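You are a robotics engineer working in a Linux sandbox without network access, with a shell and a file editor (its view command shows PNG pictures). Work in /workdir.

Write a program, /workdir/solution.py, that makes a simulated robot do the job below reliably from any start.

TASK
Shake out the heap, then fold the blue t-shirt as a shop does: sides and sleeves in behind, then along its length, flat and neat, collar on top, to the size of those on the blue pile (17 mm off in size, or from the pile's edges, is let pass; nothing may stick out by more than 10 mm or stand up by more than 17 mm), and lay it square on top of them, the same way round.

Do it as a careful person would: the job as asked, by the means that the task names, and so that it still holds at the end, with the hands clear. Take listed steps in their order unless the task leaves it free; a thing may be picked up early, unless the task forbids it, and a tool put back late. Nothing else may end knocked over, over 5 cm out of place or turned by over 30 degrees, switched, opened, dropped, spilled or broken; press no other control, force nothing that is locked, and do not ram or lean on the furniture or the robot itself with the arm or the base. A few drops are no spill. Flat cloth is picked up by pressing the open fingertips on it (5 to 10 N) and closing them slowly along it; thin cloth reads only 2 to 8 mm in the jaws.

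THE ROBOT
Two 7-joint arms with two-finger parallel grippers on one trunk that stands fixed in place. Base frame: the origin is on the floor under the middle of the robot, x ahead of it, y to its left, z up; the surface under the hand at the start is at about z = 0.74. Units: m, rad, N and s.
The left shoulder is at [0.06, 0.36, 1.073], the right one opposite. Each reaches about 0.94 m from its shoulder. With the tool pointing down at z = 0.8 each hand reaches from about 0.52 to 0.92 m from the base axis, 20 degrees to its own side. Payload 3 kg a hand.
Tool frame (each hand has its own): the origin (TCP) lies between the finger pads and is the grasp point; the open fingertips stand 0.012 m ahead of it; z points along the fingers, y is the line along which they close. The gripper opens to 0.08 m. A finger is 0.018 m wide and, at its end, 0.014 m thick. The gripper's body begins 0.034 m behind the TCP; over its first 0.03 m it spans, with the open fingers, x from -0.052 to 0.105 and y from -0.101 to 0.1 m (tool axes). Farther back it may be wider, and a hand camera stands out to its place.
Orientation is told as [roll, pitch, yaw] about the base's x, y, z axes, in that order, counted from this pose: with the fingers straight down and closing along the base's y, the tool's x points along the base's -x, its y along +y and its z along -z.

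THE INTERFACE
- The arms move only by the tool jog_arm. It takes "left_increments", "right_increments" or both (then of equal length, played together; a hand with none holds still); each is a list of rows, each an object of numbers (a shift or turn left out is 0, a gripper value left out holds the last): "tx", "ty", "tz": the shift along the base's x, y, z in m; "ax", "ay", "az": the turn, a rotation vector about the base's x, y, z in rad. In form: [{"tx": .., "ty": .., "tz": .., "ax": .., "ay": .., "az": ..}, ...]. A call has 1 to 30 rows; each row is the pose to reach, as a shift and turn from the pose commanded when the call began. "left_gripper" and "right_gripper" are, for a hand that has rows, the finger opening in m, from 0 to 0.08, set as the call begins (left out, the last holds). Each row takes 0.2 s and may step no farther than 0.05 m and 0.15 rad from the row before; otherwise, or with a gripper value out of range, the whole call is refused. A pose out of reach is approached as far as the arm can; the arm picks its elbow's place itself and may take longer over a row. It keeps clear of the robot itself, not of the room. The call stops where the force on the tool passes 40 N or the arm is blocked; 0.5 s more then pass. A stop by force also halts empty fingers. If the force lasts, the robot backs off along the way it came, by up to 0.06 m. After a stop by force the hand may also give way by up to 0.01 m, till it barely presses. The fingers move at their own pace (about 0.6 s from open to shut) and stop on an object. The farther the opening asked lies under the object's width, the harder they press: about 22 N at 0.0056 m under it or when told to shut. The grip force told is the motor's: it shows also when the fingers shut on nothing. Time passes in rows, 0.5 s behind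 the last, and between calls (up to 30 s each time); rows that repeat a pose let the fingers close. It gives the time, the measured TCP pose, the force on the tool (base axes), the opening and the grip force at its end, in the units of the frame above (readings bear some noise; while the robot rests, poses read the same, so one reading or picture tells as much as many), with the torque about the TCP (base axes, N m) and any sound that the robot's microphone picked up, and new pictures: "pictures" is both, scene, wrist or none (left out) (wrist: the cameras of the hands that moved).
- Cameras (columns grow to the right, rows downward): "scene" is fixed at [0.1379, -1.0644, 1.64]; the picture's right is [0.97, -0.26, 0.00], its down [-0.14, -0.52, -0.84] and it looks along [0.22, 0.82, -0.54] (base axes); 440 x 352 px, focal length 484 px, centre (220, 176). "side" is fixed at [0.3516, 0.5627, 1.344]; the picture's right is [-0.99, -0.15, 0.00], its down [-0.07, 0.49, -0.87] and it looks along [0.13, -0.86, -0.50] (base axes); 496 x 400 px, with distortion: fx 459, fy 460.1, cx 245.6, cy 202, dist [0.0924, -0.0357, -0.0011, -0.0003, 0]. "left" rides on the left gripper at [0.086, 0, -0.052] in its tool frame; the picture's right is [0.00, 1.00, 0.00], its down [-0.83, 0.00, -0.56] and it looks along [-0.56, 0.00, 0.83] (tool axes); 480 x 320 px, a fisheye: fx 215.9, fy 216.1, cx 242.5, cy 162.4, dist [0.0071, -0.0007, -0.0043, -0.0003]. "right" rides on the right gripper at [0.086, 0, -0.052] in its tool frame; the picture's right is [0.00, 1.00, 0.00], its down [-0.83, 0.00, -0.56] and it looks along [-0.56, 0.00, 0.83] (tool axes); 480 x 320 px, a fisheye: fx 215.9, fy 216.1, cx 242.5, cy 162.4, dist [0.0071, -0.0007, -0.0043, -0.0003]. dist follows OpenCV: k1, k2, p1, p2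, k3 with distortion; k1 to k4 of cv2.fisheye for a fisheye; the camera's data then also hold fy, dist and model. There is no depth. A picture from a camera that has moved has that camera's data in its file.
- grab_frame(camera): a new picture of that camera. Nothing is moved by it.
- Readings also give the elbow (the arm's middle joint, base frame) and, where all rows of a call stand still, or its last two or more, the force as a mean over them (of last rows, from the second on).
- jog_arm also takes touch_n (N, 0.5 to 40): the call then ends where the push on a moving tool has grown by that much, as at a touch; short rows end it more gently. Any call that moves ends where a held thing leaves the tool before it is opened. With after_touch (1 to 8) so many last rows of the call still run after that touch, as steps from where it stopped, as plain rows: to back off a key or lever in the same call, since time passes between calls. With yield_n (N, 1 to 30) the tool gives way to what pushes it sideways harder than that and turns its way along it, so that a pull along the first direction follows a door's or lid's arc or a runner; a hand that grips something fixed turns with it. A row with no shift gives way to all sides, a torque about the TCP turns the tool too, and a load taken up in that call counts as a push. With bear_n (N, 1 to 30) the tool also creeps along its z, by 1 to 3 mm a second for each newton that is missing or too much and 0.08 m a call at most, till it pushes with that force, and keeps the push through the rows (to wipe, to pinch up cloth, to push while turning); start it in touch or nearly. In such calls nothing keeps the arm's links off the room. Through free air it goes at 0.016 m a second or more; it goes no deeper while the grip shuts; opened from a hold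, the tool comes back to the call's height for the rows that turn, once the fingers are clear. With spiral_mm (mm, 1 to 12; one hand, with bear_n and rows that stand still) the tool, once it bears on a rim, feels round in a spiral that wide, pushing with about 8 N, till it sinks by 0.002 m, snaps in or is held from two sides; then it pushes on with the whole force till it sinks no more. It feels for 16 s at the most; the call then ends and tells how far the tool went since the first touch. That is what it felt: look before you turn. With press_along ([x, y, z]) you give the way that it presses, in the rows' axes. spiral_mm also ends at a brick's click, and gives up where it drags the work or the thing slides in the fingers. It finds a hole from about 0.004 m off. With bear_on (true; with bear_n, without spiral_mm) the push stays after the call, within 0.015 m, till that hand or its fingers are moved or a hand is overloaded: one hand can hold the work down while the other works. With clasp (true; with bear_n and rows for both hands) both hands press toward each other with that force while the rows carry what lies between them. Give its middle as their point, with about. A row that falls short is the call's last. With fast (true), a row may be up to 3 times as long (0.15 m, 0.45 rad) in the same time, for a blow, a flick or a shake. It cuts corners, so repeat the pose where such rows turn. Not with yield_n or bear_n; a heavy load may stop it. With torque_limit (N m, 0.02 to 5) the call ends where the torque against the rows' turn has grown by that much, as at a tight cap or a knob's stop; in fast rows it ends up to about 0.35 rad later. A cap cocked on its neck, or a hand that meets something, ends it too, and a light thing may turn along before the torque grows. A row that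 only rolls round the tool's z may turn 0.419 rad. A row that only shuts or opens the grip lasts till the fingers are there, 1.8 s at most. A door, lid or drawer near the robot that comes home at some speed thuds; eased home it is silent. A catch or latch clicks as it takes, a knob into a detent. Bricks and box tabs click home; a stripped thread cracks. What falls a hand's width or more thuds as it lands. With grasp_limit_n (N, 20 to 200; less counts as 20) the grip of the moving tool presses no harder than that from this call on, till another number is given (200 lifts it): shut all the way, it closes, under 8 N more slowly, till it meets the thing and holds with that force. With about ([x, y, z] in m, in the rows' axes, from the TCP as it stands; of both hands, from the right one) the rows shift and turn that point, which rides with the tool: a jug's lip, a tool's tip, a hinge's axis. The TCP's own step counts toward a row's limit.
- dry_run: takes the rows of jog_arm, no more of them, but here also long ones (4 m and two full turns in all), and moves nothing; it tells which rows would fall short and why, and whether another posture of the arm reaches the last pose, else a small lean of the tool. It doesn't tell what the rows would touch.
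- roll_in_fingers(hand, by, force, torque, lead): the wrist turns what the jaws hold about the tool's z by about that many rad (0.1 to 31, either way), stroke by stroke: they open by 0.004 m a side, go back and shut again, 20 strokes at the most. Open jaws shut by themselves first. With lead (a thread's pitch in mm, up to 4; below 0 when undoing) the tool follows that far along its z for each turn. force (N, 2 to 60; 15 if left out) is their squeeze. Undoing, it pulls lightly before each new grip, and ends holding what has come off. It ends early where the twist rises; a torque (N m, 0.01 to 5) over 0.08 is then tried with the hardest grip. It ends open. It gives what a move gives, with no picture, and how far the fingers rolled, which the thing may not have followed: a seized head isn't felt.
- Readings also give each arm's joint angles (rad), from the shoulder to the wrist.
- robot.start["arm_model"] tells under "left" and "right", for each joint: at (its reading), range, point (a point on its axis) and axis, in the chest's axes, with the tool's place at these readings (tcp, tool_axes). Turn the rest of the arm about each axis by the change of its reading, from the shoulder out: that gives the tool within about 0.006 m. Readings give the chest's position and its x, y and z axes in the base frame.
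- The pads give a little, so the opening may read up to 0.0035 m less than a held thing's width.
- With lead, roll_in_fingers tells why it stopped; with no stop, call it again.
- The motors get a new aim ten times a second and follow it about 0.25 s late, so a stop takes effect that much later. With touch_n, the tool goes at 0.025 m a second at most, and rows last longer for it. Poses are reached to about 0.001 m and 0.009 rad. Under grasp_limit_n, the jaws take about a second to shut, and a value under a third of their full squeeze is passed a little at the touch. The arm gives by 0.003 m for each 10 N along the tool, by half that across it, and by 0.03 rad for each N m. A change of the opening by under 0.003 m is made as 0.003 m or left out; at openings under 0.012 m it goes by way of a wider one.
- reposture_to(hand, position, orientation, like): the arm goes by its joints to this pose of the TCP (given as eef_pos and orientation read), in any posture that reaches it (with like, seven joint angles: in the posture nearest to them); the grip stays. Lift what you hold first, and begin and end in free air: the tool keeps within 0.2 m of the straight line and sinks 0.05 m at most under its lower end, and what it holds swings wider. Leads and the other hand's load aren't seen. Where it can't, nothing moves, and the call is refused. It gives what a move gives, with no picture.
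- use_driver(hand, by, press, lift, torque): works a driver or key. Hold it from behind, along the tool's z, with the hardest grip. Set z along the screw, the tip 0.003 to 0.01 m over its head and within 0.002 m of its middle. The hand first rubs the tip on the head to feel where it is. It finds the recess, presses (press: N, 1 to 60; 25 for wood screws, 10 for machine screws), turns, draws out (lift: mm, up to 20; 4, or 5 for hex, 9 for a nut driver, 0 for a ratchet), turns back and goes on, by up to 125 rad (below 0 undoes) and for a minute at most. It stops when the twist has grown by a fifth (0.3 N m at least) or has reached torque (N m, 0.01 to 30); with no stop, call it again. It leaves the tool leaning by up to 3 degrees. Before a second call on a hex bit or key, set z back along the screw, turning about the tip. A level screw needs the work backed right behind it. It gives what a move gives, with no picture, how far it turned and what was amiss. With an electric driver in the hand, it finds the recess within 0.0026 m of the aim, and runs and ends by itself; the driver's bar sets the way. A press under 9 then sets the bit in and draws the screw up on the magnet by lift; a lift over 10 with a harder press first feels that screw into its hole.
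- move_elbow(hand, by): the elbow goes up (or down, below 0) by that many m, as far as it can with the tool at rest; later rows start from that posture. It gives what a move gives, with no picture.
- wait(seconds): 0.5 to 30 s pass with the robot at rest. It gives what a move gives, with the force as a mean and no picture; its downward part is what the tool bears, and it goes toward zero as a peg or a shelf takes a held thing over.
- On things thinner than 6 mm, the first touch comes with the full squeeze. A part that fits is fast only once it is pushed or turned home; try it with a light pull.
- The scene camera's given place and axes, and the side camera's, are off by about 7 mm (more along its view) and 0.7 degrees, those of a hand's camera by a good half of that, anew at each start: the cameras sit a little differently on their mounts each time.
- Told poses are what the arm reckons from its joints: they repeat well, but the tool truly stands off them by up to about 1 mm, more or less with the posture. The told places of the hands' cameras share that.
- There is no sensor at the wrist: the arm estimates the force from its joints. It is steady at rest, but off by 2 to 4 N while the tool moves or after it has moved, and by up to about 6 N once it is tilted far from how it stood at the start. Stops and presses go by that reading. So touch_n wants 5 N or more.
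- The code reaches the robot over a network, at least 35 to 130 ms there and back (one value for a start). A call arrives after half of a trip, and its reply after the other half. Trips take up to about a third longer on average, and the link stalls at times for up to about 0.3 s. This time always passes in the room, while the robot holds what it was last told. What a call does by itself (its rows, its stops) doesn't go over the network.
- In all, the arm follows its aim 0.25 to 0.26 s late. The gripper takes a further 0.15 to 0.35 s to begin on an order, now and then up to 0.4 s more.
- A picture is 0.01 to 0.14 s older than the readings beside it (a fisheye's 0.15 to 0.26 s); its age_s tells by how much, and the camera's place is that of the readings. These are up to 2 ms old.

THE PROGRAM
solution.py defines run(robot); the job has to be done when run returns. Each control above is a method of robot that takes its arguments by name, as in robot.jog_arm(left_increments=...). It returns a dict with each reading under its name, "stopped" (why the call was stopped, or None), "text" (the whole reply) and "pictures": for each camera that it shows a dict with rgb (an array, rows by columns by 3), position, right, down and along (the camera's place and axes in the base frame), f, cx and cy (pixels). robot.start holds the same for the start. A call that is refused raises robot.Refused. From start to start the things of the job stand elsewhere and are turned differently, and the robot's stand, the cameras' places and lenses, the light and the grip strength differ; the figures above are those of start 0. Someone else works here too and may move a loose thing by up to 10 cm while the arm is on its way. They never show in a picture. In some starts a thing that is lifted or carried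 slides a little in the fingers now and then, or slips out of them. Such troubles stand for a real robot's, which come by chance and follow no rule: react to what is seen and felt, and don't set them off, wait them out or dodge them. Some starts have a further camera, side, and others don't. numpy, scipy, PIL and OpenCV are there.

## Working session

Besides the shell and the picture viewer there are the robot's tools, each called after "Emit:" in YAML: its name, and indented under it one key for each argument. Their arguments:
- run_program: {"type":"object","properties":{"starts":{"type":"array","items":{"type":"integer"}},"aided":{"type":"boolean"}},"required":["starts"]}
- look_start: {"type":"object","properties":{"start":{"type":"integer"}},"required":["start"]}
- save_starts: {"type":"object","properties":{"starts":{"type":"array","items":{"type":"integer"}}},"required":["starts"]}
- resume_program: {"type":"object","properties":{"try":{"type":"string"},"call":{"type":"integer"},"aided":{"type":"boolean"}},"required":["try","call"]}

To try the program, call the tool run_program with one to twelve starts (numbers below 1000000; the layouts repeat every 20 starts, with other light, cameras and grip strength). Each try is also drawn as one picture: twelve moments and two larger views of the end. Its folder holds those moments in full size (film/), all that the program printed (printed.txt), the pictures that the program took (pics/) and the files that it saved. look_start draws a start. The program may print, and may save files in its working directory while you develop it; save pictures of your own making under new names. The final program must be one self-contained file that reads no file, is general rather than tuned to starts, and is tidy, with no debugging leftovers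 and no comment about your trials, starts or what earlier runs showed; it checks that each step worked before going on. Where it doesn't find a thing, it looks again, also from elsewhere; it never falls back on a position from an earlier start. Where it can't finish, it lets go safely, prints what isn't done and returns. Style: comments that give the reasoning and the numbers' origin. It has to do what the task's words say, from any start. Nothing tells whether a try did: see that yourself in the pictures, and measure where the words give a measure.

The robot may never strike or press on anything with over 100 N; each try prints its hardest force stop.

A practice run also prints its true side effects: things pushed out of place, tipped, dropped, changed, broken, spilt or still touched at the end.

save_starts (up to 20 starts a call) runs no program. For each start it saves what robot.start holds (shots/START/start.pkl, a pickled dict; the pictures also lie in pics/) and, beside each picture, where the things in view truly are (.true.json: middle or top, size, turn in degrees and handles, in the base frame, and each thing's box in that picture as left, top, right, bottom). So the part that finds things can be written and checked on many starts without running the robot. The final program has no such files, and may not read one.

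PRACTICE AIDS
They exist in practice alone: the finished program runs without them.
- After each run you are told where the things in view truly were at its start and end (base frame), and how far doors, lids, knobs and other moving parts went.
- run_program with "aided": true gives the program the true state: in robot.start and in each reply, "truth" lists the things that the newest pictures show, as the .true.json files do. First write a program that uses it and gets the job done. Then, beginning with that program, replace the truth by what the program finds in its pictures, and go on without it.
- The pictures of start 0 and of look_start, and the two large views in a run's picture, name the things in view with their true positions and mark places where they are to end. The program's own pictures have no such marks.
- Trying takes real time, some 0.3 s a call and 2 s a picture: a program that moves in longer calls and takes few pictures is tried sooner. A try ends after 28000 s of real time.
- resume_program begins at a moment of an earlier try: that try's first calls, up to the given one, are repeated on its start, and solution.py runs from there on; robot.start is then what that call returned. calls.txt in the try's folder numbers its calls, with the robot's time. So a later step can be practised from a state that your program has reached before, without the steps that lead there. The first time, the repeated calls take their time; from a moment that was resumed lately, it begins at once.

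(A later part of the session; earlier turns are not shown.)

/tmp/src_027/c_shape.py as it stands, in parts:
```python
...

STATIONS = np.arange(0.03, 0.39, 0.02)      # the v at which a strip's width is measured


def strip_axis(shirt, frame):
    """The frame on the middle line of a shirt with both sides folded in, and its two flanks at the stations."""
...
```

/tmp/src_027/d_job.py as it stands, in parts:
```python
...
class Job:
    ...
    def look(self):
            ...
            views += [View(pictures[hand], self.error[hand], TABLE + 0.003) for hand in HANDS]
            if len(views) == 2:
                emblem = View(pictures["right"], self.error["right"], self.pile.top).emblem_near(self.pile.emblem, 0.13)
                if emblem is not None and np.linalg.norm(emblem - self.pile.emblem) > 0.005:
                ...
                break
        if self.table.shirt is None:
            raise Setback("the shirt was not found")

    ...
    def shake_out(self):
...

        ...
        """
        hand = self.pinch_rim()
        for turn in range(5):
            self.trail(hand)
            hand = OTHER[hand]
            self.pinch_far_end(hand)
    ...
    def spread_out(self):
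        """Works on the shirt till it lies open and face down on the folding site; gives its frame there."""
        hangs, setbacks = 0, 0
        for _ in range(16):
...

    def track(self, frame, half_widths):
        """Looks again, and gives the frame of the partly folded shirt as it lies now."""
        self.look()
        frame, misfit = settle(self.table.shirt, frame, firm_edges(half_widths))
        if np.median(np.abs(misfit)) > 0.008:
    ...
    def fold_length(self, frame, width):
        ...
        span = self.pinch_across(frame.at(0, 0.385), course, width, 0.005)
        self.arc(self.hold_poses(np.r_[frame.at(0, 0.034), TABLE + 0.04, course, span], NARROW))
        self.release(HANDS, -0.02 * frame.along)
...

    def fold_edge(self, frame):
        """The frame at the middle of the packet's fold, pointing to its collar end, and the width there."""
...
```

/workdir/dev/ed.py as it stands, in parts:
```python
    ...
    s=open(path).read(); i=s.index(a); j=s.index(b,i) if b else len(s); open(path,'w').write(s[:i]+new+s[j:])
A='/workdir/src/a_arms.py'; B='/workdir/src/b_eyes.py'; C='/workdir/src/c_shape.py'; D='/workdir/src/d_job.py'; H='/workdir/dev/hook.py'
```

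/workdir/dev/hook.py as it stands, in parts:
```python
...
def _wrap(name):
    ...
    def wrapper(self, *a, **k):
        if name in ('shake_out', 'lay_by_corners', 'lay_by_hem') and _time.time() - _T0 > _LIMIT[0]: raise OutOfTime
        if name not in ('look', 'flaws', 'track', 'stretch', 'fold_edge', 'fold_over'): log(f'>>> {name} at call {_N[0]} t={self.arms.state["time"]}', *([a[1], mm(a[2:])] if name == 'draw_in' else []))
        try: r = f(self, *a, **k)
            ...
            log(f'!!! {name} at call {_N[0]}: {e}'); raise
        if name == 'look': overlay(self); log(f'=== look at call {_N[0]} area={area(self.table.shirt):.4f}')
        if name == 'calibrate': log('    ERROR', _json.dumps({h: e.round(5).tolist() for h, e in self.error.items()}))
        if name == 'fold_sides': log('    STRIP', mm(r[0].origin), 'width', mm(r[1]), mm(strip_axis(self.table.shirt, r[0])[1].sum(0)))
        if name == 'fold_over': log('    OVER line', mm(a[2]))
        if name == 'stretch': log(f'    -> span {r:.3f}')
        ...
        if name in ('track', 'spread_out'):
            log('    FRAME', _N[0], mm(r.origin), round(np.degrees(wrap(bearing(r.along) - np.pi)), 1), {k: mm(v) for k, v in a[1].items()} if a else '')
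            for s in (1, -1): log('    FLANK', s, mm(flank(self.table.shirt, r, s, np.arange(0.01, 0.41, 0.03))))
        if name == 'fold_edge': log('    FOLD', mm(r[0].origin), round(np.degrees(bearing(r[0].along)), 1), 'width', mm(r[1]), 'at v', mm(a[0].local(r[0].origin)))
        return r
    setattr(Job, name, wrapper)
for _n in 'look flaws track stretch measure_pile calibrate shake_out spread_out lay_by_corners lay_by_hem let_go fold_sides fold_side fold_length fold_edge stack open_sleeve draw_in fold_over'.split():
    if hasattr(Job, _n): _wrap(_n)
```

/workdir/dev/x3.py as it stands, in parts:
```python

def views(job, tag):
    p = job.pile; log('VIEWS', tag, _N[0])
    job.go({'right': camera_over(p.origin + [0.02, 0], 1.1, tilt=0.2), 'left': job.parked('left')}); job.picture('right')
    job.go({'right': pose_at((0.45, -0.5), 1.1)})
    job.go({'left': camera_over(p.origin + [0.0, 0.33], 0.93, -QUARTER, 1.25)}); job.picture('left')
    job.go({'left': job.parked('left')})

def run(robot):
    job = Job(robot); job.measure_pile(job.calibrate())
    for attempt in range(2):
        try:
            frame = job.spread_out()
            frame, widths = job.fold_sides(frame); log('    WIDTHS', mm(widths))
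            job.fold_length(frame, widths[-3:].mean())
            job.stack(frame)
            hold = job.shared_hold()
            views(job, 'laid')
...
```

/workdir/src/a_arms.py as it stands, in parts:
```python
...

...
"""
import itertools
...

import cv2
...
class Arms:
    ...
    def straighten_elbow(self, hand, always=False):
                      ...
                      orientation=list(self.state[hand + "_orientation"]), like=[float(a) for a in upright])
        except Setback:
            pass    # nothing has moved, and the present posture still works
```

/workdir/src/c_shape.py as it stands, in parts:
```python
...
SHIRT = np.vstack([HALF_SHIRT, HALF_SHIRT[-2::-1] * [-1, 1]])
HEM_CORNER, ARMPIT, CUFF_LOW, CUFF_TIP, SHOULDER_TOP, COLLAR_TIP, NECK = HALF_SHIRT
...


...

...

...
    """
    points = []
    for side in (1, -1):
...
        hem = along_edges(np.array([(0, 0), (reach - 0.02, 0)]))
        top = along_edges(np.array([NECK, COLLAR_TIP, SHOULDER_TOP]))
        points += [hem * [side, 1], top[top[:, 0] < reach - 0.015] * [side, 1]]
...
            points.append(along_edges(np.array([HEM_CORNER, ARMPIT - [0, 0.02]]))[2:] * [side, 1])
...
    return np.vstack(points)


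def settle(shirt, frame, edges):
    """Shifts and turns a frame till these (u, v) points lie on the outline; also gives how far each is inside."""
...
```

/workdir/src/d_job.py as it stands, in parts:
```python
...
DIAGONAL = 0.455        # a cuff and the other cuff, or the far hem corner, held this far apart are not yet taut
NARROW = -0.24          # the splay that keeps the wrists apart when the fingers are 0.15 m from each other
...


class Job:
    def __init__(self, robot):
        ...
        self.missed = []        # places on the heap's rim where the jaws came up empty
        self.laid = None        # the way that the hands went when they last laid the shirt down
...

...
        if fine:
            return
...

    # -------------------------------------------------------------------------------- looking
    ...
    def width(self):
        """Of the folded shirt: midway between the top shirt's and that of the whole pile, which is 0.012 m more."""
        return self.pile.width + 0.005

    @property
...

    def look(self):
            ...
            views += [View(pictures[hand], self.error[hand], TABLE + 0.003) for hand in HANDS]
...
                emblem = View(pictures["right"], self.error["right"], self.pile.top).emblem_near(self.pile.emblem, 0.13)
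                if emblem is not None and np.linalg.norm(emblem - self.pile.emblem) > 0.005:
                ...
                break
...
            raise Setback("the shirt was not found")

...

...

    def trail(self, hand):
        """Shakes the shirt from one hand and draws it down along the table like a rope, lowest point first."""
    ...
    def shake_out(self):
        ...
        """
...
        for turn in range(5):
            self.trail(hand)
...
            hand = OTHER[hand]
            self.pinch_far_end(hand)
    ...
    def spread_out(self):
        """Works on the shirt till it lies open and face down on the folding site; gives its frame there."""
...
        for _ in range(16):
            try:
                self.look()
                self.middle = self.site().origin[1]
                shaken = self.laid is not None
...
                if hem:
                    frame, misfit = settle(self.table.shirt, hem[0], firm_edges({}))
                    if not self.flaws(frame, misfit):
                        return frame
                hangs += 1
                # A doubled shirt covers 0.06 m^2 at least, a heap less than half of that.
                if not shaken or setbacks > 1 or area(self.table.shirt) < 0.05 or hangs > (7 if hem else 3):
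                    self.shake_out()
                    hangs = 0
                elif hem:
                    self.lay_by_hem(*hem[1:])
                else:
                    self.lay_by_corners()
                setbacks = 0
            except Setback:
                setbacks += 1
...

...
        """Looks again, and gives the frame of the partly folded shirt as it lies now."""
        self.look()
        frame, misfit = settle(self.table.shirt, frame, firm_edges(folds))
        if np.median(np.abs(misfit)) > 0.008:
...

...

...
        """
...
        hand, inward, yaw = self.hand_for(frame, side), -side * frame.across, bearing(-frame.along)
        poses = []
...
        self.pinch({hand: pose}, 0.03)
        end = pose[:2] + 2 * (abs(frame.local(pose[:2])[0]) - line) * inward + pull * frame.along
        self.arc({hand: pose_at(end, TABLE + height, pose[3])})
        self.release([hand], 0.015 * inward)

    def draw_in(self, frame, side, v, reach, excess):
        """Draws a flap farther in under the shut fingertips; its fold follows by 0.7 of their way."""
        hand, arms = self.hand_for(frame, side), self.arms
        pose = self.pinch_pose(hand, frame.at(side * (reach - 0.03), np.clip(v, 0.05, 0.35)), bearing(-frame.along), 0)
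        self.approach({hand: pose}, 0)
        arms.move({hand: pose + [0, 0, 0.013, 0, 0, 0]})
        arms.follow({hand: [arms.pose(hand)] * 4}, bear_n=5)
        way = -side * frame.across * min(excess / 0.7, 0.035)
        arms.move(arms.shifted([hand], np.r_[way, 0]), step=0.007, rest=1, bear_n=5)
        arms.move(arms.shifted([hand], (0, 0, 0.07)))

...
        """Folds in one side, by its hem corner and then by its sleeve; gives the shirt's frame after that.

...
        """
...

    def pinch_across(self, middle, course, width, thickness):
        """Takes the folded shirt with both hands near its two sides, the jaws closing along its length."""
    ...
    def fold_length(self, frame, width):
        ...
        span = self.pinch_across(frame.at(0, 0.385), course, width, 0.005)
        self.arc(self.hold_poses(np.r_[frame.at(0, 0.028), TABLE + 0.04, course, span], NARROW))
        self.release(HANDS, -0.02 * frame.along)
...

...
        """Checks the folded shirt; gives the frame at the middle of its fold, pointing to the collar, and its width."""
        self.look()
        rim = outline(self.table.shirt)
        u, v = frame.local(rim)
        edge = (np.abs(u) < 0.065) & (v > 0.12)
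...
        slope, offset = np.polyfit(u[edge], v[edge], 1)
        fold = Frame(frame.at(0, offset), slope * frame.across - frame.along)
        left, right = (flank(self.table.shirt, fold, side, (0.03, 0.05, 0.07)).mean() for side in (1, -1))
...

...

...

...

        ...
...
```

```bash
cd /workdir; cat dev/ed.py dev/build.sh dev/sum.sh; cp -r src /tmp/src_027; cat > /tmp/e1.py <<'E'
import sys; sys.path.insert(0,'/workdir/dev')
D='/workdir/src/d_job.py'; C='/workdir/src/c_shape.py'; A='/workdir/src/a_arms.py'
def sub(p,a,b):
    s=open(p).read(); assert s.count(a)==1,(s.count(a),a); open(p,'w').write(s.replace(a,b))
def between(p,a,b,new):
    s=open(p).read(); i=s.index(a); j=s.index(b,i) if b else len(s); open(p,'w').write(s[:i]+new+s[j:])

# ---- shape
between(C,'def firm_edges','def settle','''def firm_edges(folds):
    """The edges that lie in a known place whatever the sleeves do: hem, collar, shoulders and sides.

    folds has an entry for each side (1 or -1) that is being folded in: None, or once it is done its
    flank at the STATIONS.
    """
    points = []
    for side in (1, -1):
        reach = 0.09 if side in folds else HEM_CORNER[0]    # the folds come near half the pile's width
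        hem = along_edges(np.array([(0, 0), (reach - 0.02, 0)]))
        top = along_edges(np.array([NECK, COLLAR_TIP, SHOULDER_TOP]))
        points += [hem * [side, 1], top[top[:, 0] < reach - 0.015] * [side, 1]]
        if side not in folds:
            points.append(along_edges(np.array([HEM_CORNER, ARMPIT - [0, 0.02]]))[2:] * [side, 1])
        elif folds[side] is not None:
            points.append(np.c_[side * folds[side], STATIONS])
    return np.vstack(points)


''')
sub(C,'''STATIONS = np.arange(0.03, 0.39, 0.02)      # the v at which a strip's width is measured


''','')
sub(C,'''SHOULDER_TOP, COLLAR_TIP, NECK = HALF_SHIRT
''','''SHOULDER_TOP, COLLAR_TIP, NECK = HALF_SHIRT
STATIONS = np.arange(0.03, 0.39, 0.02)      # the v at which the folded sides are measured
COLLAR_HALF = STATIONS > 0.2                # those of the half that ends on top
''')

# ---- job
sub(D,'''        self.laid = None        # the way that the hands went when they last laid the shirt down
''','''        self.laid = None        # the way that the hands went when they last laid the shirt down
        self.covered = False    # whether the shirt may be lying on the pile
        self.faults = []        # what was let pass, for want of time to begin anew

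    def require(self, fine, fault):
        if fine:
            return
        if self.arms.state["time"] < PATIENCE:
            raise Setback(fault)
        self.faults.append(fault)
''')
sub(D,'''0.15 m from each other
''','''0.15 m from each other
PATIENCE = 1300         # s, time for three tries; after that a poor fold is finished rather than undone
''')
sub(D,'''        return self.pile.width + 0.005
''','''        return self.pile.width + 0.005

    @property
    def length(self):
        """Likewise; the whole pile is 0.016 m longer than its top shirt shows."""
        return self.pile.length + 0.008
''')
sub(D,'''            if len(views) == 2:
                emblem''','''            if len(views) == 2 and not self.covered:
                emblem''')
sub(D,'''        if self.table.shirt is None:
            raise''','''        if self.table.shirt is None and not self.covered:
            raise''')
sub(D,'''    def trail(self, hand):''','''    def pinch_off_pile(self):
        """Takes a shirt that lies wholly on the pile by its middle; gives the hand that has it."""
        place = self.pile.origin
        self.pinch({"right": pose_at(place, self.pile.top + FINGERTIP, unwound("right", place, 0))}, 0.045, 0.02)
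        self.arms.move(self.arms.level(["right"], TABLE + 0.5))     # straight up, so as not to drag the pile
        return "right"

    def trail(self, hand):''')
sub(D,'''        hand = self.pinch_rim()
        for turn in range(5):
            self.trail(hand)
''','''        hand = self.pinch_off_pile() if self.table.shirt is None else self.pinch_rim()
        for turn in range(5):
            self.trail(hand)
            self.covered = False
''')
between(D,'        hangs, setbacks = 0, 0','            except Setback:\n                setbacks += 1','''        hangs, setbacks, self.laid = 0, 0, None
        for _ in range(16):
            try:
                self.look()
                self.middle = self.site().origin[1]
                shaken = self.laid is not None
                hem = find_hem(self.table.shirt) if shaken else None
                if hem:
                    frame, misfit = settle(self.table.shirt, hem[0], firm_edges({}))
                    if not self.flaws(frame, misfit):
                        return frame
                hangs += 1
                # A doubled shirt covers 0.06 m^2 at least, a heap less than half of that.
                if not shaken or setbacks > 1 or area(self.table.shirt) < 0.05 or hangs > (7 if hem else 3):
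                    self.shake_out()
                    hangs = 0
                elif hem:
                    self.lay_by_hem(*hem[1:])
                else:
                    self.lay_by_corners()
                setbacks = 0
''')
sub(D,'''    def track(self, frame, half_widths):''','''    def track(self, frame, folds):''')
sub(D,'''frame, firm_edges(half_widths))''','''frame, firm_edges(folds))''')
between(D,'    def fold_over','    def pinch_across','''    def fold_over(self, frame, tip, line, pull, height):
        """Takes a tip of the cloth to its mirror image in the line at u = line, plus a pull toward the collar.

        A ridge that is pinched up across the fold is too stiff to turn over. So where the hand has
        no room to close square to the fold, within 37 degrees, it takes the cloth farther in.
        """
        side = np.sign(frame.local(tip)[0])
        hand, inward, yaw = self.hand_for(frame, side), -side * frame.across, bearing(-frame.along)
        poses = []
        for radius in (0.028, 0.04, 0.05, 0.06, 0.075, 0.09):
            with suppress(Setback):
                poses.append(self.pinch_pose(hand, just_inside(self.table.shirt, tip, radius), yaw, 0.03))
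        if not poses:
            raise Setback("no room for a hand at the shirt's side")
        pose = min(poses, key=lambda pose: max(abs(np.sin(pose[3] - yaw)), 0.6))
        self.pinch({hand: pose}, 0.03)
        end = pose[:2] + 2 * (abs(frame.local(pose[:2])[0]) - line) * inward + pull * frame.along
        self.arc({hand: pose_at(end, TABLE + height, pose[3])})
        self.release([hand], 0.015 * inward)

    def draw_in(self, frame, side, v, reach, excess):
        """Draws a flap farther in under the shut fingertips; its fold follows by 0.7 of their way."""
        hand, arms = self.hand_for(frame, side), self.arms
        pose = self.pinch_pose(hand, frame.at(side * (reach - 0.03), np.clip(v, 0.05, 0.35)), bearing(-frame.along), 0)
        self.approach({hand: pose}, 0)
        arms.move({hand: pose + [0, 0, 0.013, 0, 0, 0]})
        arms.follow({hand: [arms.pose(hand)] * 4}, bear_n=5)
        way = -side * frame.across * min(excess / 0.7, 0.035)
        arms.move(arms.shifted([hand], np.r_[way, 0]), step=0.007, rest=1, bear_n=5)
        arms.move(arms.shifted([hand], (0, 0, 0.07)))

    def fold_side(self, frame, side, folds):
        """Folds in one side, by its hem corner and then by its sleeve; gives the shirt's frame after that.

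        The pinch takes up cloth, which brings a fold 0.005 to 0.02 m inside the line that the hand
        is mirrored in. Some of that is left so at the hem, which then hides under the collar half.
        At the sleeve it is better to end too wide, since a fold can be drawn in but not out.
        Pulling the sleeve toward the collar keeps the side seam taut, and so the fold straight.
        """
        outward, goal, height = side * frame.across, self.width / 2, 0.033
        if folds:   # the second fold makes up for what the first has missed by, and ends on top of its sleeve
            goal -= np.clip(np.median(folds[-side][COLLAR_HALF]) - goal, -0.01, 0.01)
            height += 0.01
        folds[side] = None
        self.fold_over(frame, farthest(outline(self.table.shirt), outward - frame.along), goal + 0.006, 0.01, 0.028)
        frame = self.track(frame, folds)
        rim = outline(self.table.shirt)
        cuff = farthest(rim[frame.local(rim)[1] > 0.27], outward + 0.3 * frame.along)
        self.fold_over(frame, cuff, goal + 0.012, 0.018, height)
        for trims_left in range(3, -1, -1):
            frame = self.track(frame, folds)
            reach = flank(self.table.shirt, frame, side, STATIONS)
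            if reach.max() < goal + 0.007 or not trims_left:
                break
            self.draw_in(frame, side, STATIONS[reach.argmax()], reach.max(), reach.max() - goal - 0.002)
        folds[side] = reach
        return frame

    def fold_sides(self, frame):
        """Folds both sides onto the back; gives the frame of the strip's middle line, and its width."""
        for side in (1, -1):
            if sleeve_reach(self.table.shirt, frame, side) < CUFF_TIP[0] - 0.015:
                self.open_sleeve(frame, side)
                frame = self.track(frame, {})
        folds = {}
        for side in (1, -1):
            frame = self.fold_side(frame, side, folds)
        axis, flanks = strip_axis(self.table.shirt, frame)
        width = np.median(flanks.sum(axis=0)[COLLAR_HALF])
        self.require(abs(width - self.width) < 0.014, "the shirt is not folded to the pile's width")
        self.require(flanks.max() < width / 2 + 0.012, "a side of the shirt is not folded straight")
        return axis, width

''')
sub(D,'frame.at(0, 0.034), TABLE + 0.04','frame.at(0, 0.028), TABLE + 0.04')
between(D,'    def fold_edge',None,'''    def inspect_packet(self, frame):
        """Checks the folded shirt; gives the frame at the middle of its fold, pointing to the collar,
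        its width there, and the emblem's (u, v) in that frame."""
        self.look()
        rim = outline(self.table.shirt)
        u, v = frame.local(rim)
        edge = (np.abs(u) < 0.065) & (v > 0.12)
        if not edge.any() or v.max() > 0.26:
            raise Setback("the shirt is not folded along its length")
        slope, offset = np.polyfit(u[edge], v[edge], 1)
        fold = Frame(frame.at(0, offset), slope * frame.across - frame.along)
        left, right = (flank(self.table.shirt, fold, side, (0.03, 0.05, 0.07)).mean() for side in (1, -1))
        fold = Frame(fold.at((left - right) / 2, 0), fold.along)

        print_ = blobs(morph(self.table.white, cv2.MORPH_OPEN, 0.04), 0.004)
        if not print_:
            raise Setback("the folded shirt does not show its front")
        u, v = fold.local(rim)
        self.require(abs(v.max() - self.length) < 0.02, "the shirt is not folded to the pile's length")
        self.require(np.ptp(u) < self.width + 0.035, "something sticks out of the folded shirt")
        return fold, left + right

    def emblem_on_pile(self, height):
        """A view by the right hand's camera at this height over the pile, and the emblem in it or None."""
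        view = View(self.picture("right"), self.error["right"], self.pile.top + height)
        return view, view.emblem_near(self.pile.emblem, 0.13)

    def stack(self, fold, width):
        """Lifts the packet by its fold, so that both halves hang straight, and lays it on the pile collar first."""
        self.measure_pile(np.r_[self.pile.emblem, self.pile.top])
        span = self.pinch_across(fold.at(0, 0.017), bearing(fold.along), width, 0.007)
        start = self.shared_hold()
        self.carry(*(start + np.r_[0.17 * (1 - np.cos(angle)) * fold.along, 0.3 * np.sin(angle), 0, 0]
                     for angle in np.linspace(0, QUARTER, 8)[1:]), splay=NARROW, step=0.03)

        def hold(v, height):    # the pile's ridges stand 0.006 m over its emblem
            return np.r_[self.pile.at(0, v), self.pile.top + 0.006 + height, bearing(self.pile.along), span]
        self.covered = True
        self.carry(hold(0.135, 0.28), hold(0.135, 0.24), splay=NARROW, step=0.03, rest=4)
        emblem = self.emblem_on_pile(0)[1]
        if emblem is not None and np.linalg.norm(emblem - self.pile.emblem) > 0.012:
            raise Setback("the pile has been moved")
        # The collar, 0.22 m under the hands, lands a little beyond its place and is drawn back to it,
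        # which leaves no slack. The fold comes to lie 0.02 m behind the fingers.
        self.carry(hold(0.02 - self.length / 2, 0.03), splay=NARROW, step=0.02)
        self.release(HANDS)

    def inspect_stack(self):
        """Checks from above that the shirt lies on the pile like the one under it."""
        pile = self.pile
        self.go({"right": camera_over(pile.origin, 1.12, tilt=0.2), "left": self.parked("left")})
        view, emblem = self.emblem_on_pile(0.02)
        self.require(emblem is not None and np.linalg.norm(emblem - pile.emblem) < 0.035,
                     "the shirt does not lie on the pile with its front in place")
        cloth = blobs(view.cloth & (np.linalg.norm(MAP_XY - pile.origin, axis=-1) < 0.22), 0)
        u, v = pile.local(outline(cloth[0])) if cloth else (np.inf, np.inf)
        self.require(max(np.max(np.abs(u)) - self.width / 2, np.max(np.abs(v)) - self.length / 2) < 0.02,
                     "the shirt stands out over the pile's edge")

    def do(self):
        """Any step that goes wrong leaves the shirt on the table, and the job begins anew from there."""
        self.measure_pile(self.calibrate())
        for _ in range(5):
            try:
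                frame, width = self.fold_sides(self.spread_out())
                self.fold_length(frame, width)
                self.stack(*self.inspect_packet(frame))
                return self.inspect_stack()
            except Setback as setback:
                print(f"Beginning anew: {setback}.")
                self.faults.clear()
                self.let_go()
        raise GiveUp("no fold came out right")


def run(robot):
    job = Job(robot)
    try:
        job.do()
        print("Not fully done: " + "; ".join(job.faults) + "." if job.faults else "The shirt lies folded on the pile.")
    except (Setback, GiveUp) as reason:
        print(f"Not done: the shirt is not folded on the pile, because {reason}.")
        with suppress(Setback):
            job.let_go()
    with suppress(Setback):
        job.go({hand: job.parked(hand) for hand in HANDS})
''')
sub(D,'''        print_ = blobs(morph(self.table.white, cv2.MORPH_OPEN, 0.04), 0.004)
        if not print_:
''','''        if not self.face_up():
''')
sub(D,'''its fold, pointing to the collar,
        its width there, and the emblem's (u, v) in that frame."""''','''its fold, pointing to the collar, and its width."""''')
sub(A,'import itertools\n','''"""Shakes out a heaped t-shirt, folds it as a shop does and lays it on the pile of folded ones.

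1. The pile is measured with the hand cameras; it gives the size to fold to.
2. The shirt is shaken and hung by its corners till it lies open and face down.
3. Each side with its sleeve is folded onto the back, then the collar half over the hem half.
4. Both hands lift the packet by its fold and lay it on the pile.
Each step is checked, by the jaws' opening or in pictures. Lengths are in m, angles in rad.
"""
import itertools
from contextlib import suppress
''')
E
python3 /tmp/e1.py && grep -n "half_widths\|fold_edge" src/*.py
```

```text
def sub(path, old, new):
    s=open(path).read(); assert s.count(old)==1,(path,old[:60],s.count(old)); open(path,'w').write(s.replace(old,new))
def between(path, a, b, new):
    s=open(path).read(); i=s.index(a); j=s.index(b,i) if b else len(s); open(path,'w').write(s[:i]+new+s[j:])
A='/workdir/src/a_arms.py'; B='/workdir/src/b_eyes.py'; C='/workdir/src/c_shape.py'; D='/workdir/src/d_job.py'; H='/workdir/dev/hook.py'
#!/bin/bash
cd /workdir; cat src/*.py > /tmp/core.py; cat src/*.py dev/hook.py "$@" > solution.py; python3 -m pyflakes solution.py 2>/dev/null | head
#!/bin/bash
r=$1; shift
for s in "$@"; do echo -n "s$s: "; grep -E '^(>>>|!!!|    -> )' /workdir/runs/${r}_start$s/log.txt | grep -vE 'calibrate|measure_pile|spread_out|let_go' | sed -e 's/at call //' -e 's/ t=.*//' -e "s/'it is //g; s/'//g; s/lay_by_//; s/a sleeve is turned in/sleeve/; s/off the site/off/" | cut -c1-90 | tr '\n' '|' | sed -e 's/>>> //g' -e 's/  */ /g' -e 's/ -> //g'; grep -oE 't=[0-9.]+ real=[0-9]+' /workdir/runs/${r}_start$s/log.txt | tail -1; done
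```

```bash
cd /workdir; cat > /tmp/e2.py <<'E'
import sys; sys.path.insert(0,'/workdir/dev')
from ed import *
sub(D,'''        hangs, setbacks, self.laid = 0, 0, None
        for _ in range(16):''','''        hangs, setbacks = 0, 0
        for step in range(16):''')
sub(D,'''                if not shaken or setbacks > 1 or area(self.table.shirt) < 0.05 or hangs > (7 if hem else 3):
''','''                tangled = not shaken or area(self.table.shirt) < 0.05 or (step == 0 and not hem)
                if tangled or setbacks > 1 or hangs > (7 if hem else 3):
''')
sub(D,'''        self.covered = True
''','''        self.covered, self.laid = True, None
''')
sub(D,'''            raise Setback("the pile has been moved")''','''            self.covered = False
            raise Setback("the pile has been moved")''')
sub(H,"'fold_edge', 'fold_over'): log","'inspect_packet', 'fold_over', 'require', 'emblem_on_pile'): log")
sub(H,"area={area(self.table.shirt):.4f}","area={0 if self.table.shirt is None else area(self.table.shirt):.4f}")
sub(H,"log('    OVER line', mm(a[2]))","log('    OVER line', mm(a[2]), 'yaw off', round(float(np.degrees(wrap(self.arms.pose(self.hand_for(a[0], np.sign(a[0].local(a[1])[0])))[3] - bearing(-a[0].along))))))")
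sub(H,", {k: mm(v) for k, v in a[1].items()} if a else '')",", list(a[1]) if a else '')")
sub(H,"        if name == 'fold_edge': log(","""        if name == 'require' and not a[0]: log('!!! fault', a[1])
        if name == 'emblem_on_pile':
            log('    EMBLEM', a[0], None if r[1] is None else mm(self.pile.local(r[1])), mm(self.pile.local(self.pile.emblem)))
            if a[0]:
                u, v = self.pile.local(outline(blobs(r[0].cloth & (np.linalg.norm(MAP_XY - self.pile.origin, axis=-1) < 0.22), 0)[0])); log('    ONPILE', mm([u.min(), u.max(), v.min(), v.max()]))
        if name == 'inspect_packet':
            u, v = r[0].local(outline(self.table.shirt)); log('    PACKET', mm([u.min(), u.max(), v.min(), v.max()]))
        if name == 'inspect_packet': log(""")
sub(H,"fold_length fold_edge stack","fold_length inspect_packet require emblem_on_pile inspect_stack stack")
open('/workdir/dev/x3.py','w').write('''
def views(job, tag):
    p = job.pile; log('VIEWS', tag, _N[0])
    job.picture('right')
    job.go({'right': pose_at((0.45, -0.5), 1.1)})
    job.go({'left': camera_over(p.origin + [0.0, 0.33], 0.93, -QUARTER, 1.25)}); job.picture('left')
    job.go({'left': job.parked('left')})

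PATIENCE = 0
def run(robot):
    job = Job(robot)
    try:
        job.do(); views(job, 'laid')
    except OutOfTime: log('!!! out of time')
    except (Setback, GiveUp) as e: log('!!! gave up', e)
''')
E
python3 /tmp/e2.py; dev/build.sh dev/x3.py; cat dev/fake.py | head -60; cat dev/state.py
```

```text
"""A kinematic stand-in for the robot, with a drawn table, to catch crashes before a real run."""
import sys, os, pickle, copy; sys.path[:0] = ['/workdir', '/workdir/dev']; os.makedirs('/tmp/fake', exist_ok=True); os.chdir('/tmp/fake')
import numpy as np, cv2, solution as S
from scipy.spatial.transform import Rotation as Rot
ST = pickle.load(open('/workdir/shots/0/start.pkl', 'rb'))
BLUE, WOOD, WHITE = (55, 90, 160), (200, 150, 90), (230, 228, 220)
def inpoly(P, poly):
    m = S.polygon_mask(poly); return S.sample(m, P)
class Fake:
    class Refused(Exception): pass
    def __init__(s, shapes):
        s.start = copy.deepcopy(ST); s.st = {k: v for k, v in s.start.items() if k != 'pictures'}; s.shapes = shapes; s.k = 0; s.stopped = None
        for h in S.HANDS: s.st[h + '_joint angles'] = [0] * 7
    def R(s, h): return Rot.from_euler('xyz', s.st[h + '_orientation']).as_matrix() @ S.FINGERS_DOWN
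    def out(s, **k): return {**copy.deepcopy(s.st), 'stopped': None, 'text': '', **k}
    def jog_arm(s, **a):
        held = all(0.001 < s.st[h + '_width'] < 0.02 for h in S.HANDS); anyheld = any(0.001 < s.st[h + '_width'] < 0.02 for h in S.HANDS)
        for h in S.HANDS:
            rows = a.get(h + '_increments')
            if not rows: continue
            assert len(rows) <= 30
            last = np.zeros(6); k = 3 if a.get('fast') else 1
            for r in rows:
                v = np.array([r[c] for c in ('tx', 'ty', 'tz', 'ax', 'ay', 'az')])
                assert np.linalg.norm(v[:3] - last[:3]) <= 0.05 * k + 1e-6, ('long', v, last)
                assert (Rot.from_rotvec(v[3:]) * Rot.from_rotvec(last[3:]).inv()).magnitude() <= 0.15 * k + 1e-6, ('turn', v, last)
                last = v
            if 'touch_n' in a: last = last * 0.7
            R = Rot.from_rotvec(last[3:]).as_matrix() @ s.R(h)
            s.st[h + '_eef_pos'] = (np.array(s.st[h + '_eef_pos']) + last[:3]).tolist(); s.st[h + '_orientation'] = Rot.from_matrix(R @ S.FINGERS_DOWN).as_euler('xyz').tolist()
            if h + '_gripper' in a: s.st[h + '_width'] = max(a[h + '_gripper'], 0.004)
        if anyheld and not any(0.001 < s.st[h + '_width'] < 0.02 for h in S.HANDS): s.k += 1
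        s.st['time'] = round(s.st['time'] + 0.2 * len(rows or a.get('left_increments')) + 0.5, 1)
        return s.out(stopped='touch' if 'touch_n' in a else None)
    def reposture_to(s, **a): return s.out()
    def wait(s, **a): return s.out()
    def grab_frame(s, camera):
        p = dict(ST['pictures'][camera]); R = s.R(camera); p['position'] = np.array(s.st[camera + '_eef_pos']) + R @ S.CAMERA_ON_HAND
        c, n = np.cos(S.CAMERA_SLANT), np.sin(S.CAMERA_SLANT)
        p['right'], p['down'], p['along'] = R[:, 1], R @ [-c, 0, -n], R @ [-n, 0, c]
        u, v = np.meshgrid((np.arange(480) - p['cx']) / p['f'], (np.arange(320) - p['cy']) / p['fy']); t = np.hypot(u, v) + 1e-9
        d = (np.sin(t) / t)[..., None] * (u[..., None] * p['right'] + v[..., None] * p['down']) + np.cos(t)[..., None] * p['along']
        def hit(z): return p['position'][:2] + d[..., :2] * ((z - p['position'][2]) / np.minimum(d[..., 2:], -1e-3))
        P = hit(0.74); im = np.full((320, 480, 3), 150, np.uint8); im[(P[..., 0] > 0.255) & (P[..., 0] < 0.895) & (P[..., 1] > -0.52)] = WOOD
        im[(P[..., 0] > 0.3) & (P[..., 0] < 0.7) & (P[..., 1] > 0.345)] = (30, 130, 120); im[(P[..., 0] > 0.64) & (P[..., 0] < 0.87) & (P[..., 1] < -0.22)] = WHITE
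        polys, ball = s.shapes[min(s.k, len(s.shapes) - 1)]
        for q in polys: im[inpoly(P, q)] = BLUE
        if ball is not None: im[np.linalg.norm(P - ball, axis=-1) < 0.046] = WHITE
        P = hit(0.777); F = S.Frame((0.44, -0.33), S.heading(0.2)); u, v = F.local(P)
        im[(abs(u) < 0.088) & (abs(v) < 0.107)] = BLUE; im[np.hypot(u, v + 0.033) < 0.046] = WHITE; im[(abs(u) < 0.055) & (abs(v + 0.095) < 0.006)] = WHITE
        p['rgb'] = cv2.GaussianBlur(im, (0, 0), 0.7); return s.out(pictures={camera: p})
def flat(o, a, up):
    F = S.Frame(o, S.heading(a)); return [F.at(*S.SHIRT.T)], (F.at(0, 0.3) if up else None)
if __name__ == '__main__':
    heap = ([np.array([[0.35, -0.15], [0.5, -0.15], [0.53, 0], [0.4, 0.05]])], None)
    diag = ([np.array([[0.64, -0.19], [0.33, -0.04], [0.38, 0.17], [0.53, 0.27], [0.64, 0.31]])], None)
    X = flat((0.72, 0.05), np.pi, False); F = S.Frame((0.72, 0.05), (-1, 0))
    def cut(lo, hi, v0=0): return [F.at(np.clip(S.SHIRT[:, 0], lo, hi), np.maximum(S.SHIRT[:, 1], v0))], None
    pack = ([F.at(np.array([-0.09, 0.09, 0.09, -0.09]), np.array([0, 0, 0.205, 0.205]))], F.at(0, 0.11))
    shapes = [heap, diag, flat((0.35, 0.05), 0, False), flat((0.525, -0.04), np.pi / 2, False), X, X, cut(-1, 0.09), cut(-1, 0.09), cut(-0.09, 0.09), pack, ([], None)]
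# state.py RUN start... : calibration and pile of earlier tries, for resumed experiments -> dev/states.py
import sys,glob,json,re; sys.path[:0]=['/tmp','/workdir/dev']
from dv import *
import os
S=json.load(open('/workdir/dev/states.json')) if os.path.exists('/workdir/dev/states.json') else {}
run=sys.argv[1]
for s in sys.argv[2:]:
    d=f'/workdir/runs/{run}_start{s}'
    fs=[f for f in sorted(glob.glob(d+'/pics/*.png')) if not os.path.basename(f).startswith('000')]
    it=iter(fs)
    class R: start={}
    job=Job(R); job.go=lambda *a,**k:None; job.picture=lambda hand: load(next(it))
    e=job.calibrate(); job.measure_pile(e)
    m=np.load(sorted(glob.glob(d+'/map_*.npz'))[-1])
    S[s]=dict(error={h:job.error[h].round(5).tolist() for h in HANDS},pile={k:np.round(v,5).tolist() for k,v in vars(job.pile).items()},middle=float(m['middle']))
    print(s,S[s])
json.dump(S,open('/workdir/dev/states.json','w'))
```

```bash
cd /workdir; sed -n 60,80p dev/fake.py; sed -i 's/shapes = \[heap, diag, flat((0.35, 0.05), 0, False), flat((0.525, -0.04), np.pi \/ 2, False), X, X, cut(-1, 0.09), cut(-1, 0.09), cut(-0.09, 0.09), pack, (\[\], None)\]/shapes = [heap, diag, flat((0.35, 0.05), 0, False), flat((0.525, -0.04), np.pi \/ 2, False), X, X, cut(-1, 0.105), cut(-1, 0.105), cut(-0.09, 0.105), pack, ([], None)]/' dev/fake.py; time python3 dev/fake.py 2>&1 | tail; grep -vE '^\[|Q \[' /tmp/fake/log.txt | cut -c1-160 | tail -70
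```

```text
    shapes = [heap, diag, flat((0.35, 0.05), 0, False), flat((0.525, -0.04), np.pi / 2, False), X, X, cut(-1, 0.09), cut(-1, 0.09), cut(-0.09, 0.09), pack, ([], None)]
    S.run(Fake(shapes)); os.system("grep -E '^(>>>|!!!|===|VIEW|    [-A-Z])' /tmp/fake/log.txt | cut -c1-200; grep '^\\[' /tmp/fake/log.txt | tail -2")
!!! look at call 436: the shirt was not found
>>> let_go at call 436 t=500.7
!!! look at call 446: the shirt was not found
>>> let_go at call 446 t=504.7
!!! look at call 456: the shirt was not found
>>> let_go at call 456 t=508.7
!!! gave up the shirt could not be spread out
[456] snap right picture<look<spread_out
[457] let_go<spread_out<do  t=509.4 real=29 L[0.549, 0.4, 1.133, -0.0, -0.494, 0.0] w=0.04 F=[0.0, 0.0, 0.0] R[0.549, -0.32, 1.133, 0.0, -0.494, 0.0] w=0.04 F=[0.0, 0.0, 0.0] 
Beginning anew: the shirt no longer lies as it was folded.
    FRAME 167 [720, 51] 0.4 
    FLANK 1 [155, 155, 157, 157, 156, 156, 158, 158, 201, 215, 227, 233, 181, 118]
    FLANK -1 [155, 155, 155, 156, 156, 158, 158, 156, 207, 217, 231, 237, 177, 116]
>>> fold_sides at call 167 t=242.3
>>> fold_side at call 167 t=242.3
    OVER line 96 yaw off 0
=== look at call 178 area=0.1407
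    FRAME 178 [720, 49] 0.5 [1]
    FLANK 1 [153, 153, 155, 155, 154, 154, 156, 155, 197, 213, 225, 230, 178, 116]
    FLANK -1 [157, 157, 157, 158, 158, 160, 160, 159, 209, 219, 233, 240, 180, 118]
    OVER line 102 yaw off 0
=== look at call 189 area=0.1131
    FRAME 189 [720, 49] 0.2 [1]
    FLANK 1 [101, 100, 100, 102, 102, 102, 100, 102, 100, 100, 100, 102, 99, 93]
    FLANK -1 [157, 158, 158, 158, 158, 160, 160, 158, 208, 218, 232, 238, 179, 123]
>>> draw_in at call 189 t=269.5 1 [50, 102, 11]
=== look at call 198 area=0.1131
    FRAME 198 [720, 49] 0.2 [1]
    FLANK 1 [101, 100, 100, 102, 102, 102, 100, 102, 100, 100, 100, 102, 100, 93]
    FLANK -1 [158, 158, 158, 158, 158, 160, 160, 158, 208, 218, 232, 238, 178, 123]
>>> draw_in at call 198 t=278.4 1 [50, 102, 10]
=== look at call 207 area=0.0794
    FRAME 207 [716, -23] -3.9 [1]
    FLANK 1 [30, 34, 34, 38, 39, 41, 43, 45, 49, 49, 51, 54, 55, 40]
    FLANK -1 [161, 159, 157, 155, 153, 151, 149, 147, 145, 143, 141, 139, 135, 133]
>>> fold_side at call 207 t=287.3
    OVER line 106 yaw off 0
=== look at call 218 area=0.0363
!!! track at call 218: the shirt no longer lies as it was folded
!!! fold_side at call 218: the shirt no longer lies as it was folded
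!!! fold_sides at call 218: the shirt no longer lies as it was folded
>>> let_go at call 218 t=301.0
>>> spread_out at call 219 t=301.7
=== look at call 222 area=0.0363
>>> shake_out at call 222 t=302.6
    -> span 0.391
    -> span 0.391
    -> span 0.391
    -> span 0.391
!!! look at call 316: the shirt was not found
>>> let_go at call 316 t=452.7
!!! look at call 326: the shirt was not found
>>> let_go at call 326 t=456.7
!!! look at call 336: the shirt was not found
>>> let_go at call 336 t=460.7
!!! look at call 346: the shirt was not found
>>> let_go at call 346 t=464.7
!!! look at call 356: the shirt was not found
>>> let_go at call 356 t=468.7
!!! look at call 366: the shirt was not found
>>> let_go at call 366 t=472.7
!!! look at call 376: the shirt was not found
>>> let_go at call 376 t=476.7
!!! look at call 386: the shirt was not found
>>> let_go at call 386 t=480.7
!!! look at call 396: the shirt was not found
>>> let_go at call 396 t=484.7
!!! look at call 406: the shirt was not found
>>> let_go at call 406 t=488.7
!!! look at call 416: the shirt was not found
>>> let_go at call 416 t=492.7
!!! look at call 426: the shirt was not found
>>> let_go at call 426 t=496.7
!!! look at call 436: the shirt was not found
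>>> let_go at call 436 t=500.7
!!! look at call 446: the shirt was not found
>>> let_go at call 446 t=504.7
!!! look at call 456: the shirt was not found
>>> let_go at call 456 t=508.7
!!! gave up the shirt could not be spread out
real	0m31.123s
user	0m32.838s
sys	0m1.663s
```

```bash
cd /workdir; sed -i 's/0\.105/0.09/g' dev/fake.py; python3 dev/fake.py 2>&1 | tail -22
```

```text
    FLANK 1 [87, 89, 89, 89, 89, 89, 88, 86, 86, 86, 86, 86, 88, 80]
    FLANK -1 [157, 157, 157, 157, 157, 160, 160, 158, 208, 218, 232, 238, 178, 122]
    OVER line 106 yaw off 75
=== look at call 211 area=0.0738
    FRAME 211 [721, 49] 0.2 [1, -1]
    FLANK 1 [87, 89, 89, 89, 88, 88, 88, 86, 86, 86, 86, 86, 87, 79]
    FLANK -1 [89, 89, 89, 89, 90, 90, 90, 90, 90, 90, 90, 90, 91, 85]
    STRIP [721, 49] width 176 [176, 178, 178, 178, 178, 178, 178, 178, 178, 176, 178, 176, 176, 176, 176, 176, 176, 178]
>>> fold_length at call 211 t=296.9
=== look at call 222 area=0.0363
    PACKET [-89, 89, -2, 204]
    FOLD [516, 49] -0.0 width 178 at v [0, 205]
>>> stack at call 222 t=311.2
>>> measure_pile at call 222 t=311.2
    PILE {"origin": [0.4406, -0.3297], "along": [0.9799, 0.1994], "across": [-0.1994, 0.9799], "width": 0.1748, "length": 0.2136, "top": 0.7766, "emblem": [0.4077, -0.3366]}
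    EMBLEM 0 [0, -34] [0, -34]
>>> inspect_stack at call 234 t=331.6
    EMBLEM 0.02 [0, -32] [0, -34]
    ONPILE [-83, 83, -102, 101]
VIEWS laid 237
[241] snap left picture<views
[242] go<views  t=339.7 real=12 L[0.45, 0.42, 1.08, 0.0, -0.0, 0.0] w=0.08 F=[0.0, 0.0, 0.0] 
```

```bash
cd /workdir; sed -i 's/for radius in (0.028, 0.04, 0.05, 0.06, 0.075, 0.09):/for radius in np.arange(0.028, 0.125, 0.012):/' src/d_job.py; dev/build.sh dev/x3.py; python3 dev/fake.py 2>&1 | grep -E "OVER|VIEWS|rror"
```

```text
    OVER line 96 yaw off 0
    OVER line 102 yaw off 0
    OVER line 100 yaw off 0
    OVER line 106 yaw off -30
VIEWS laid 237
```

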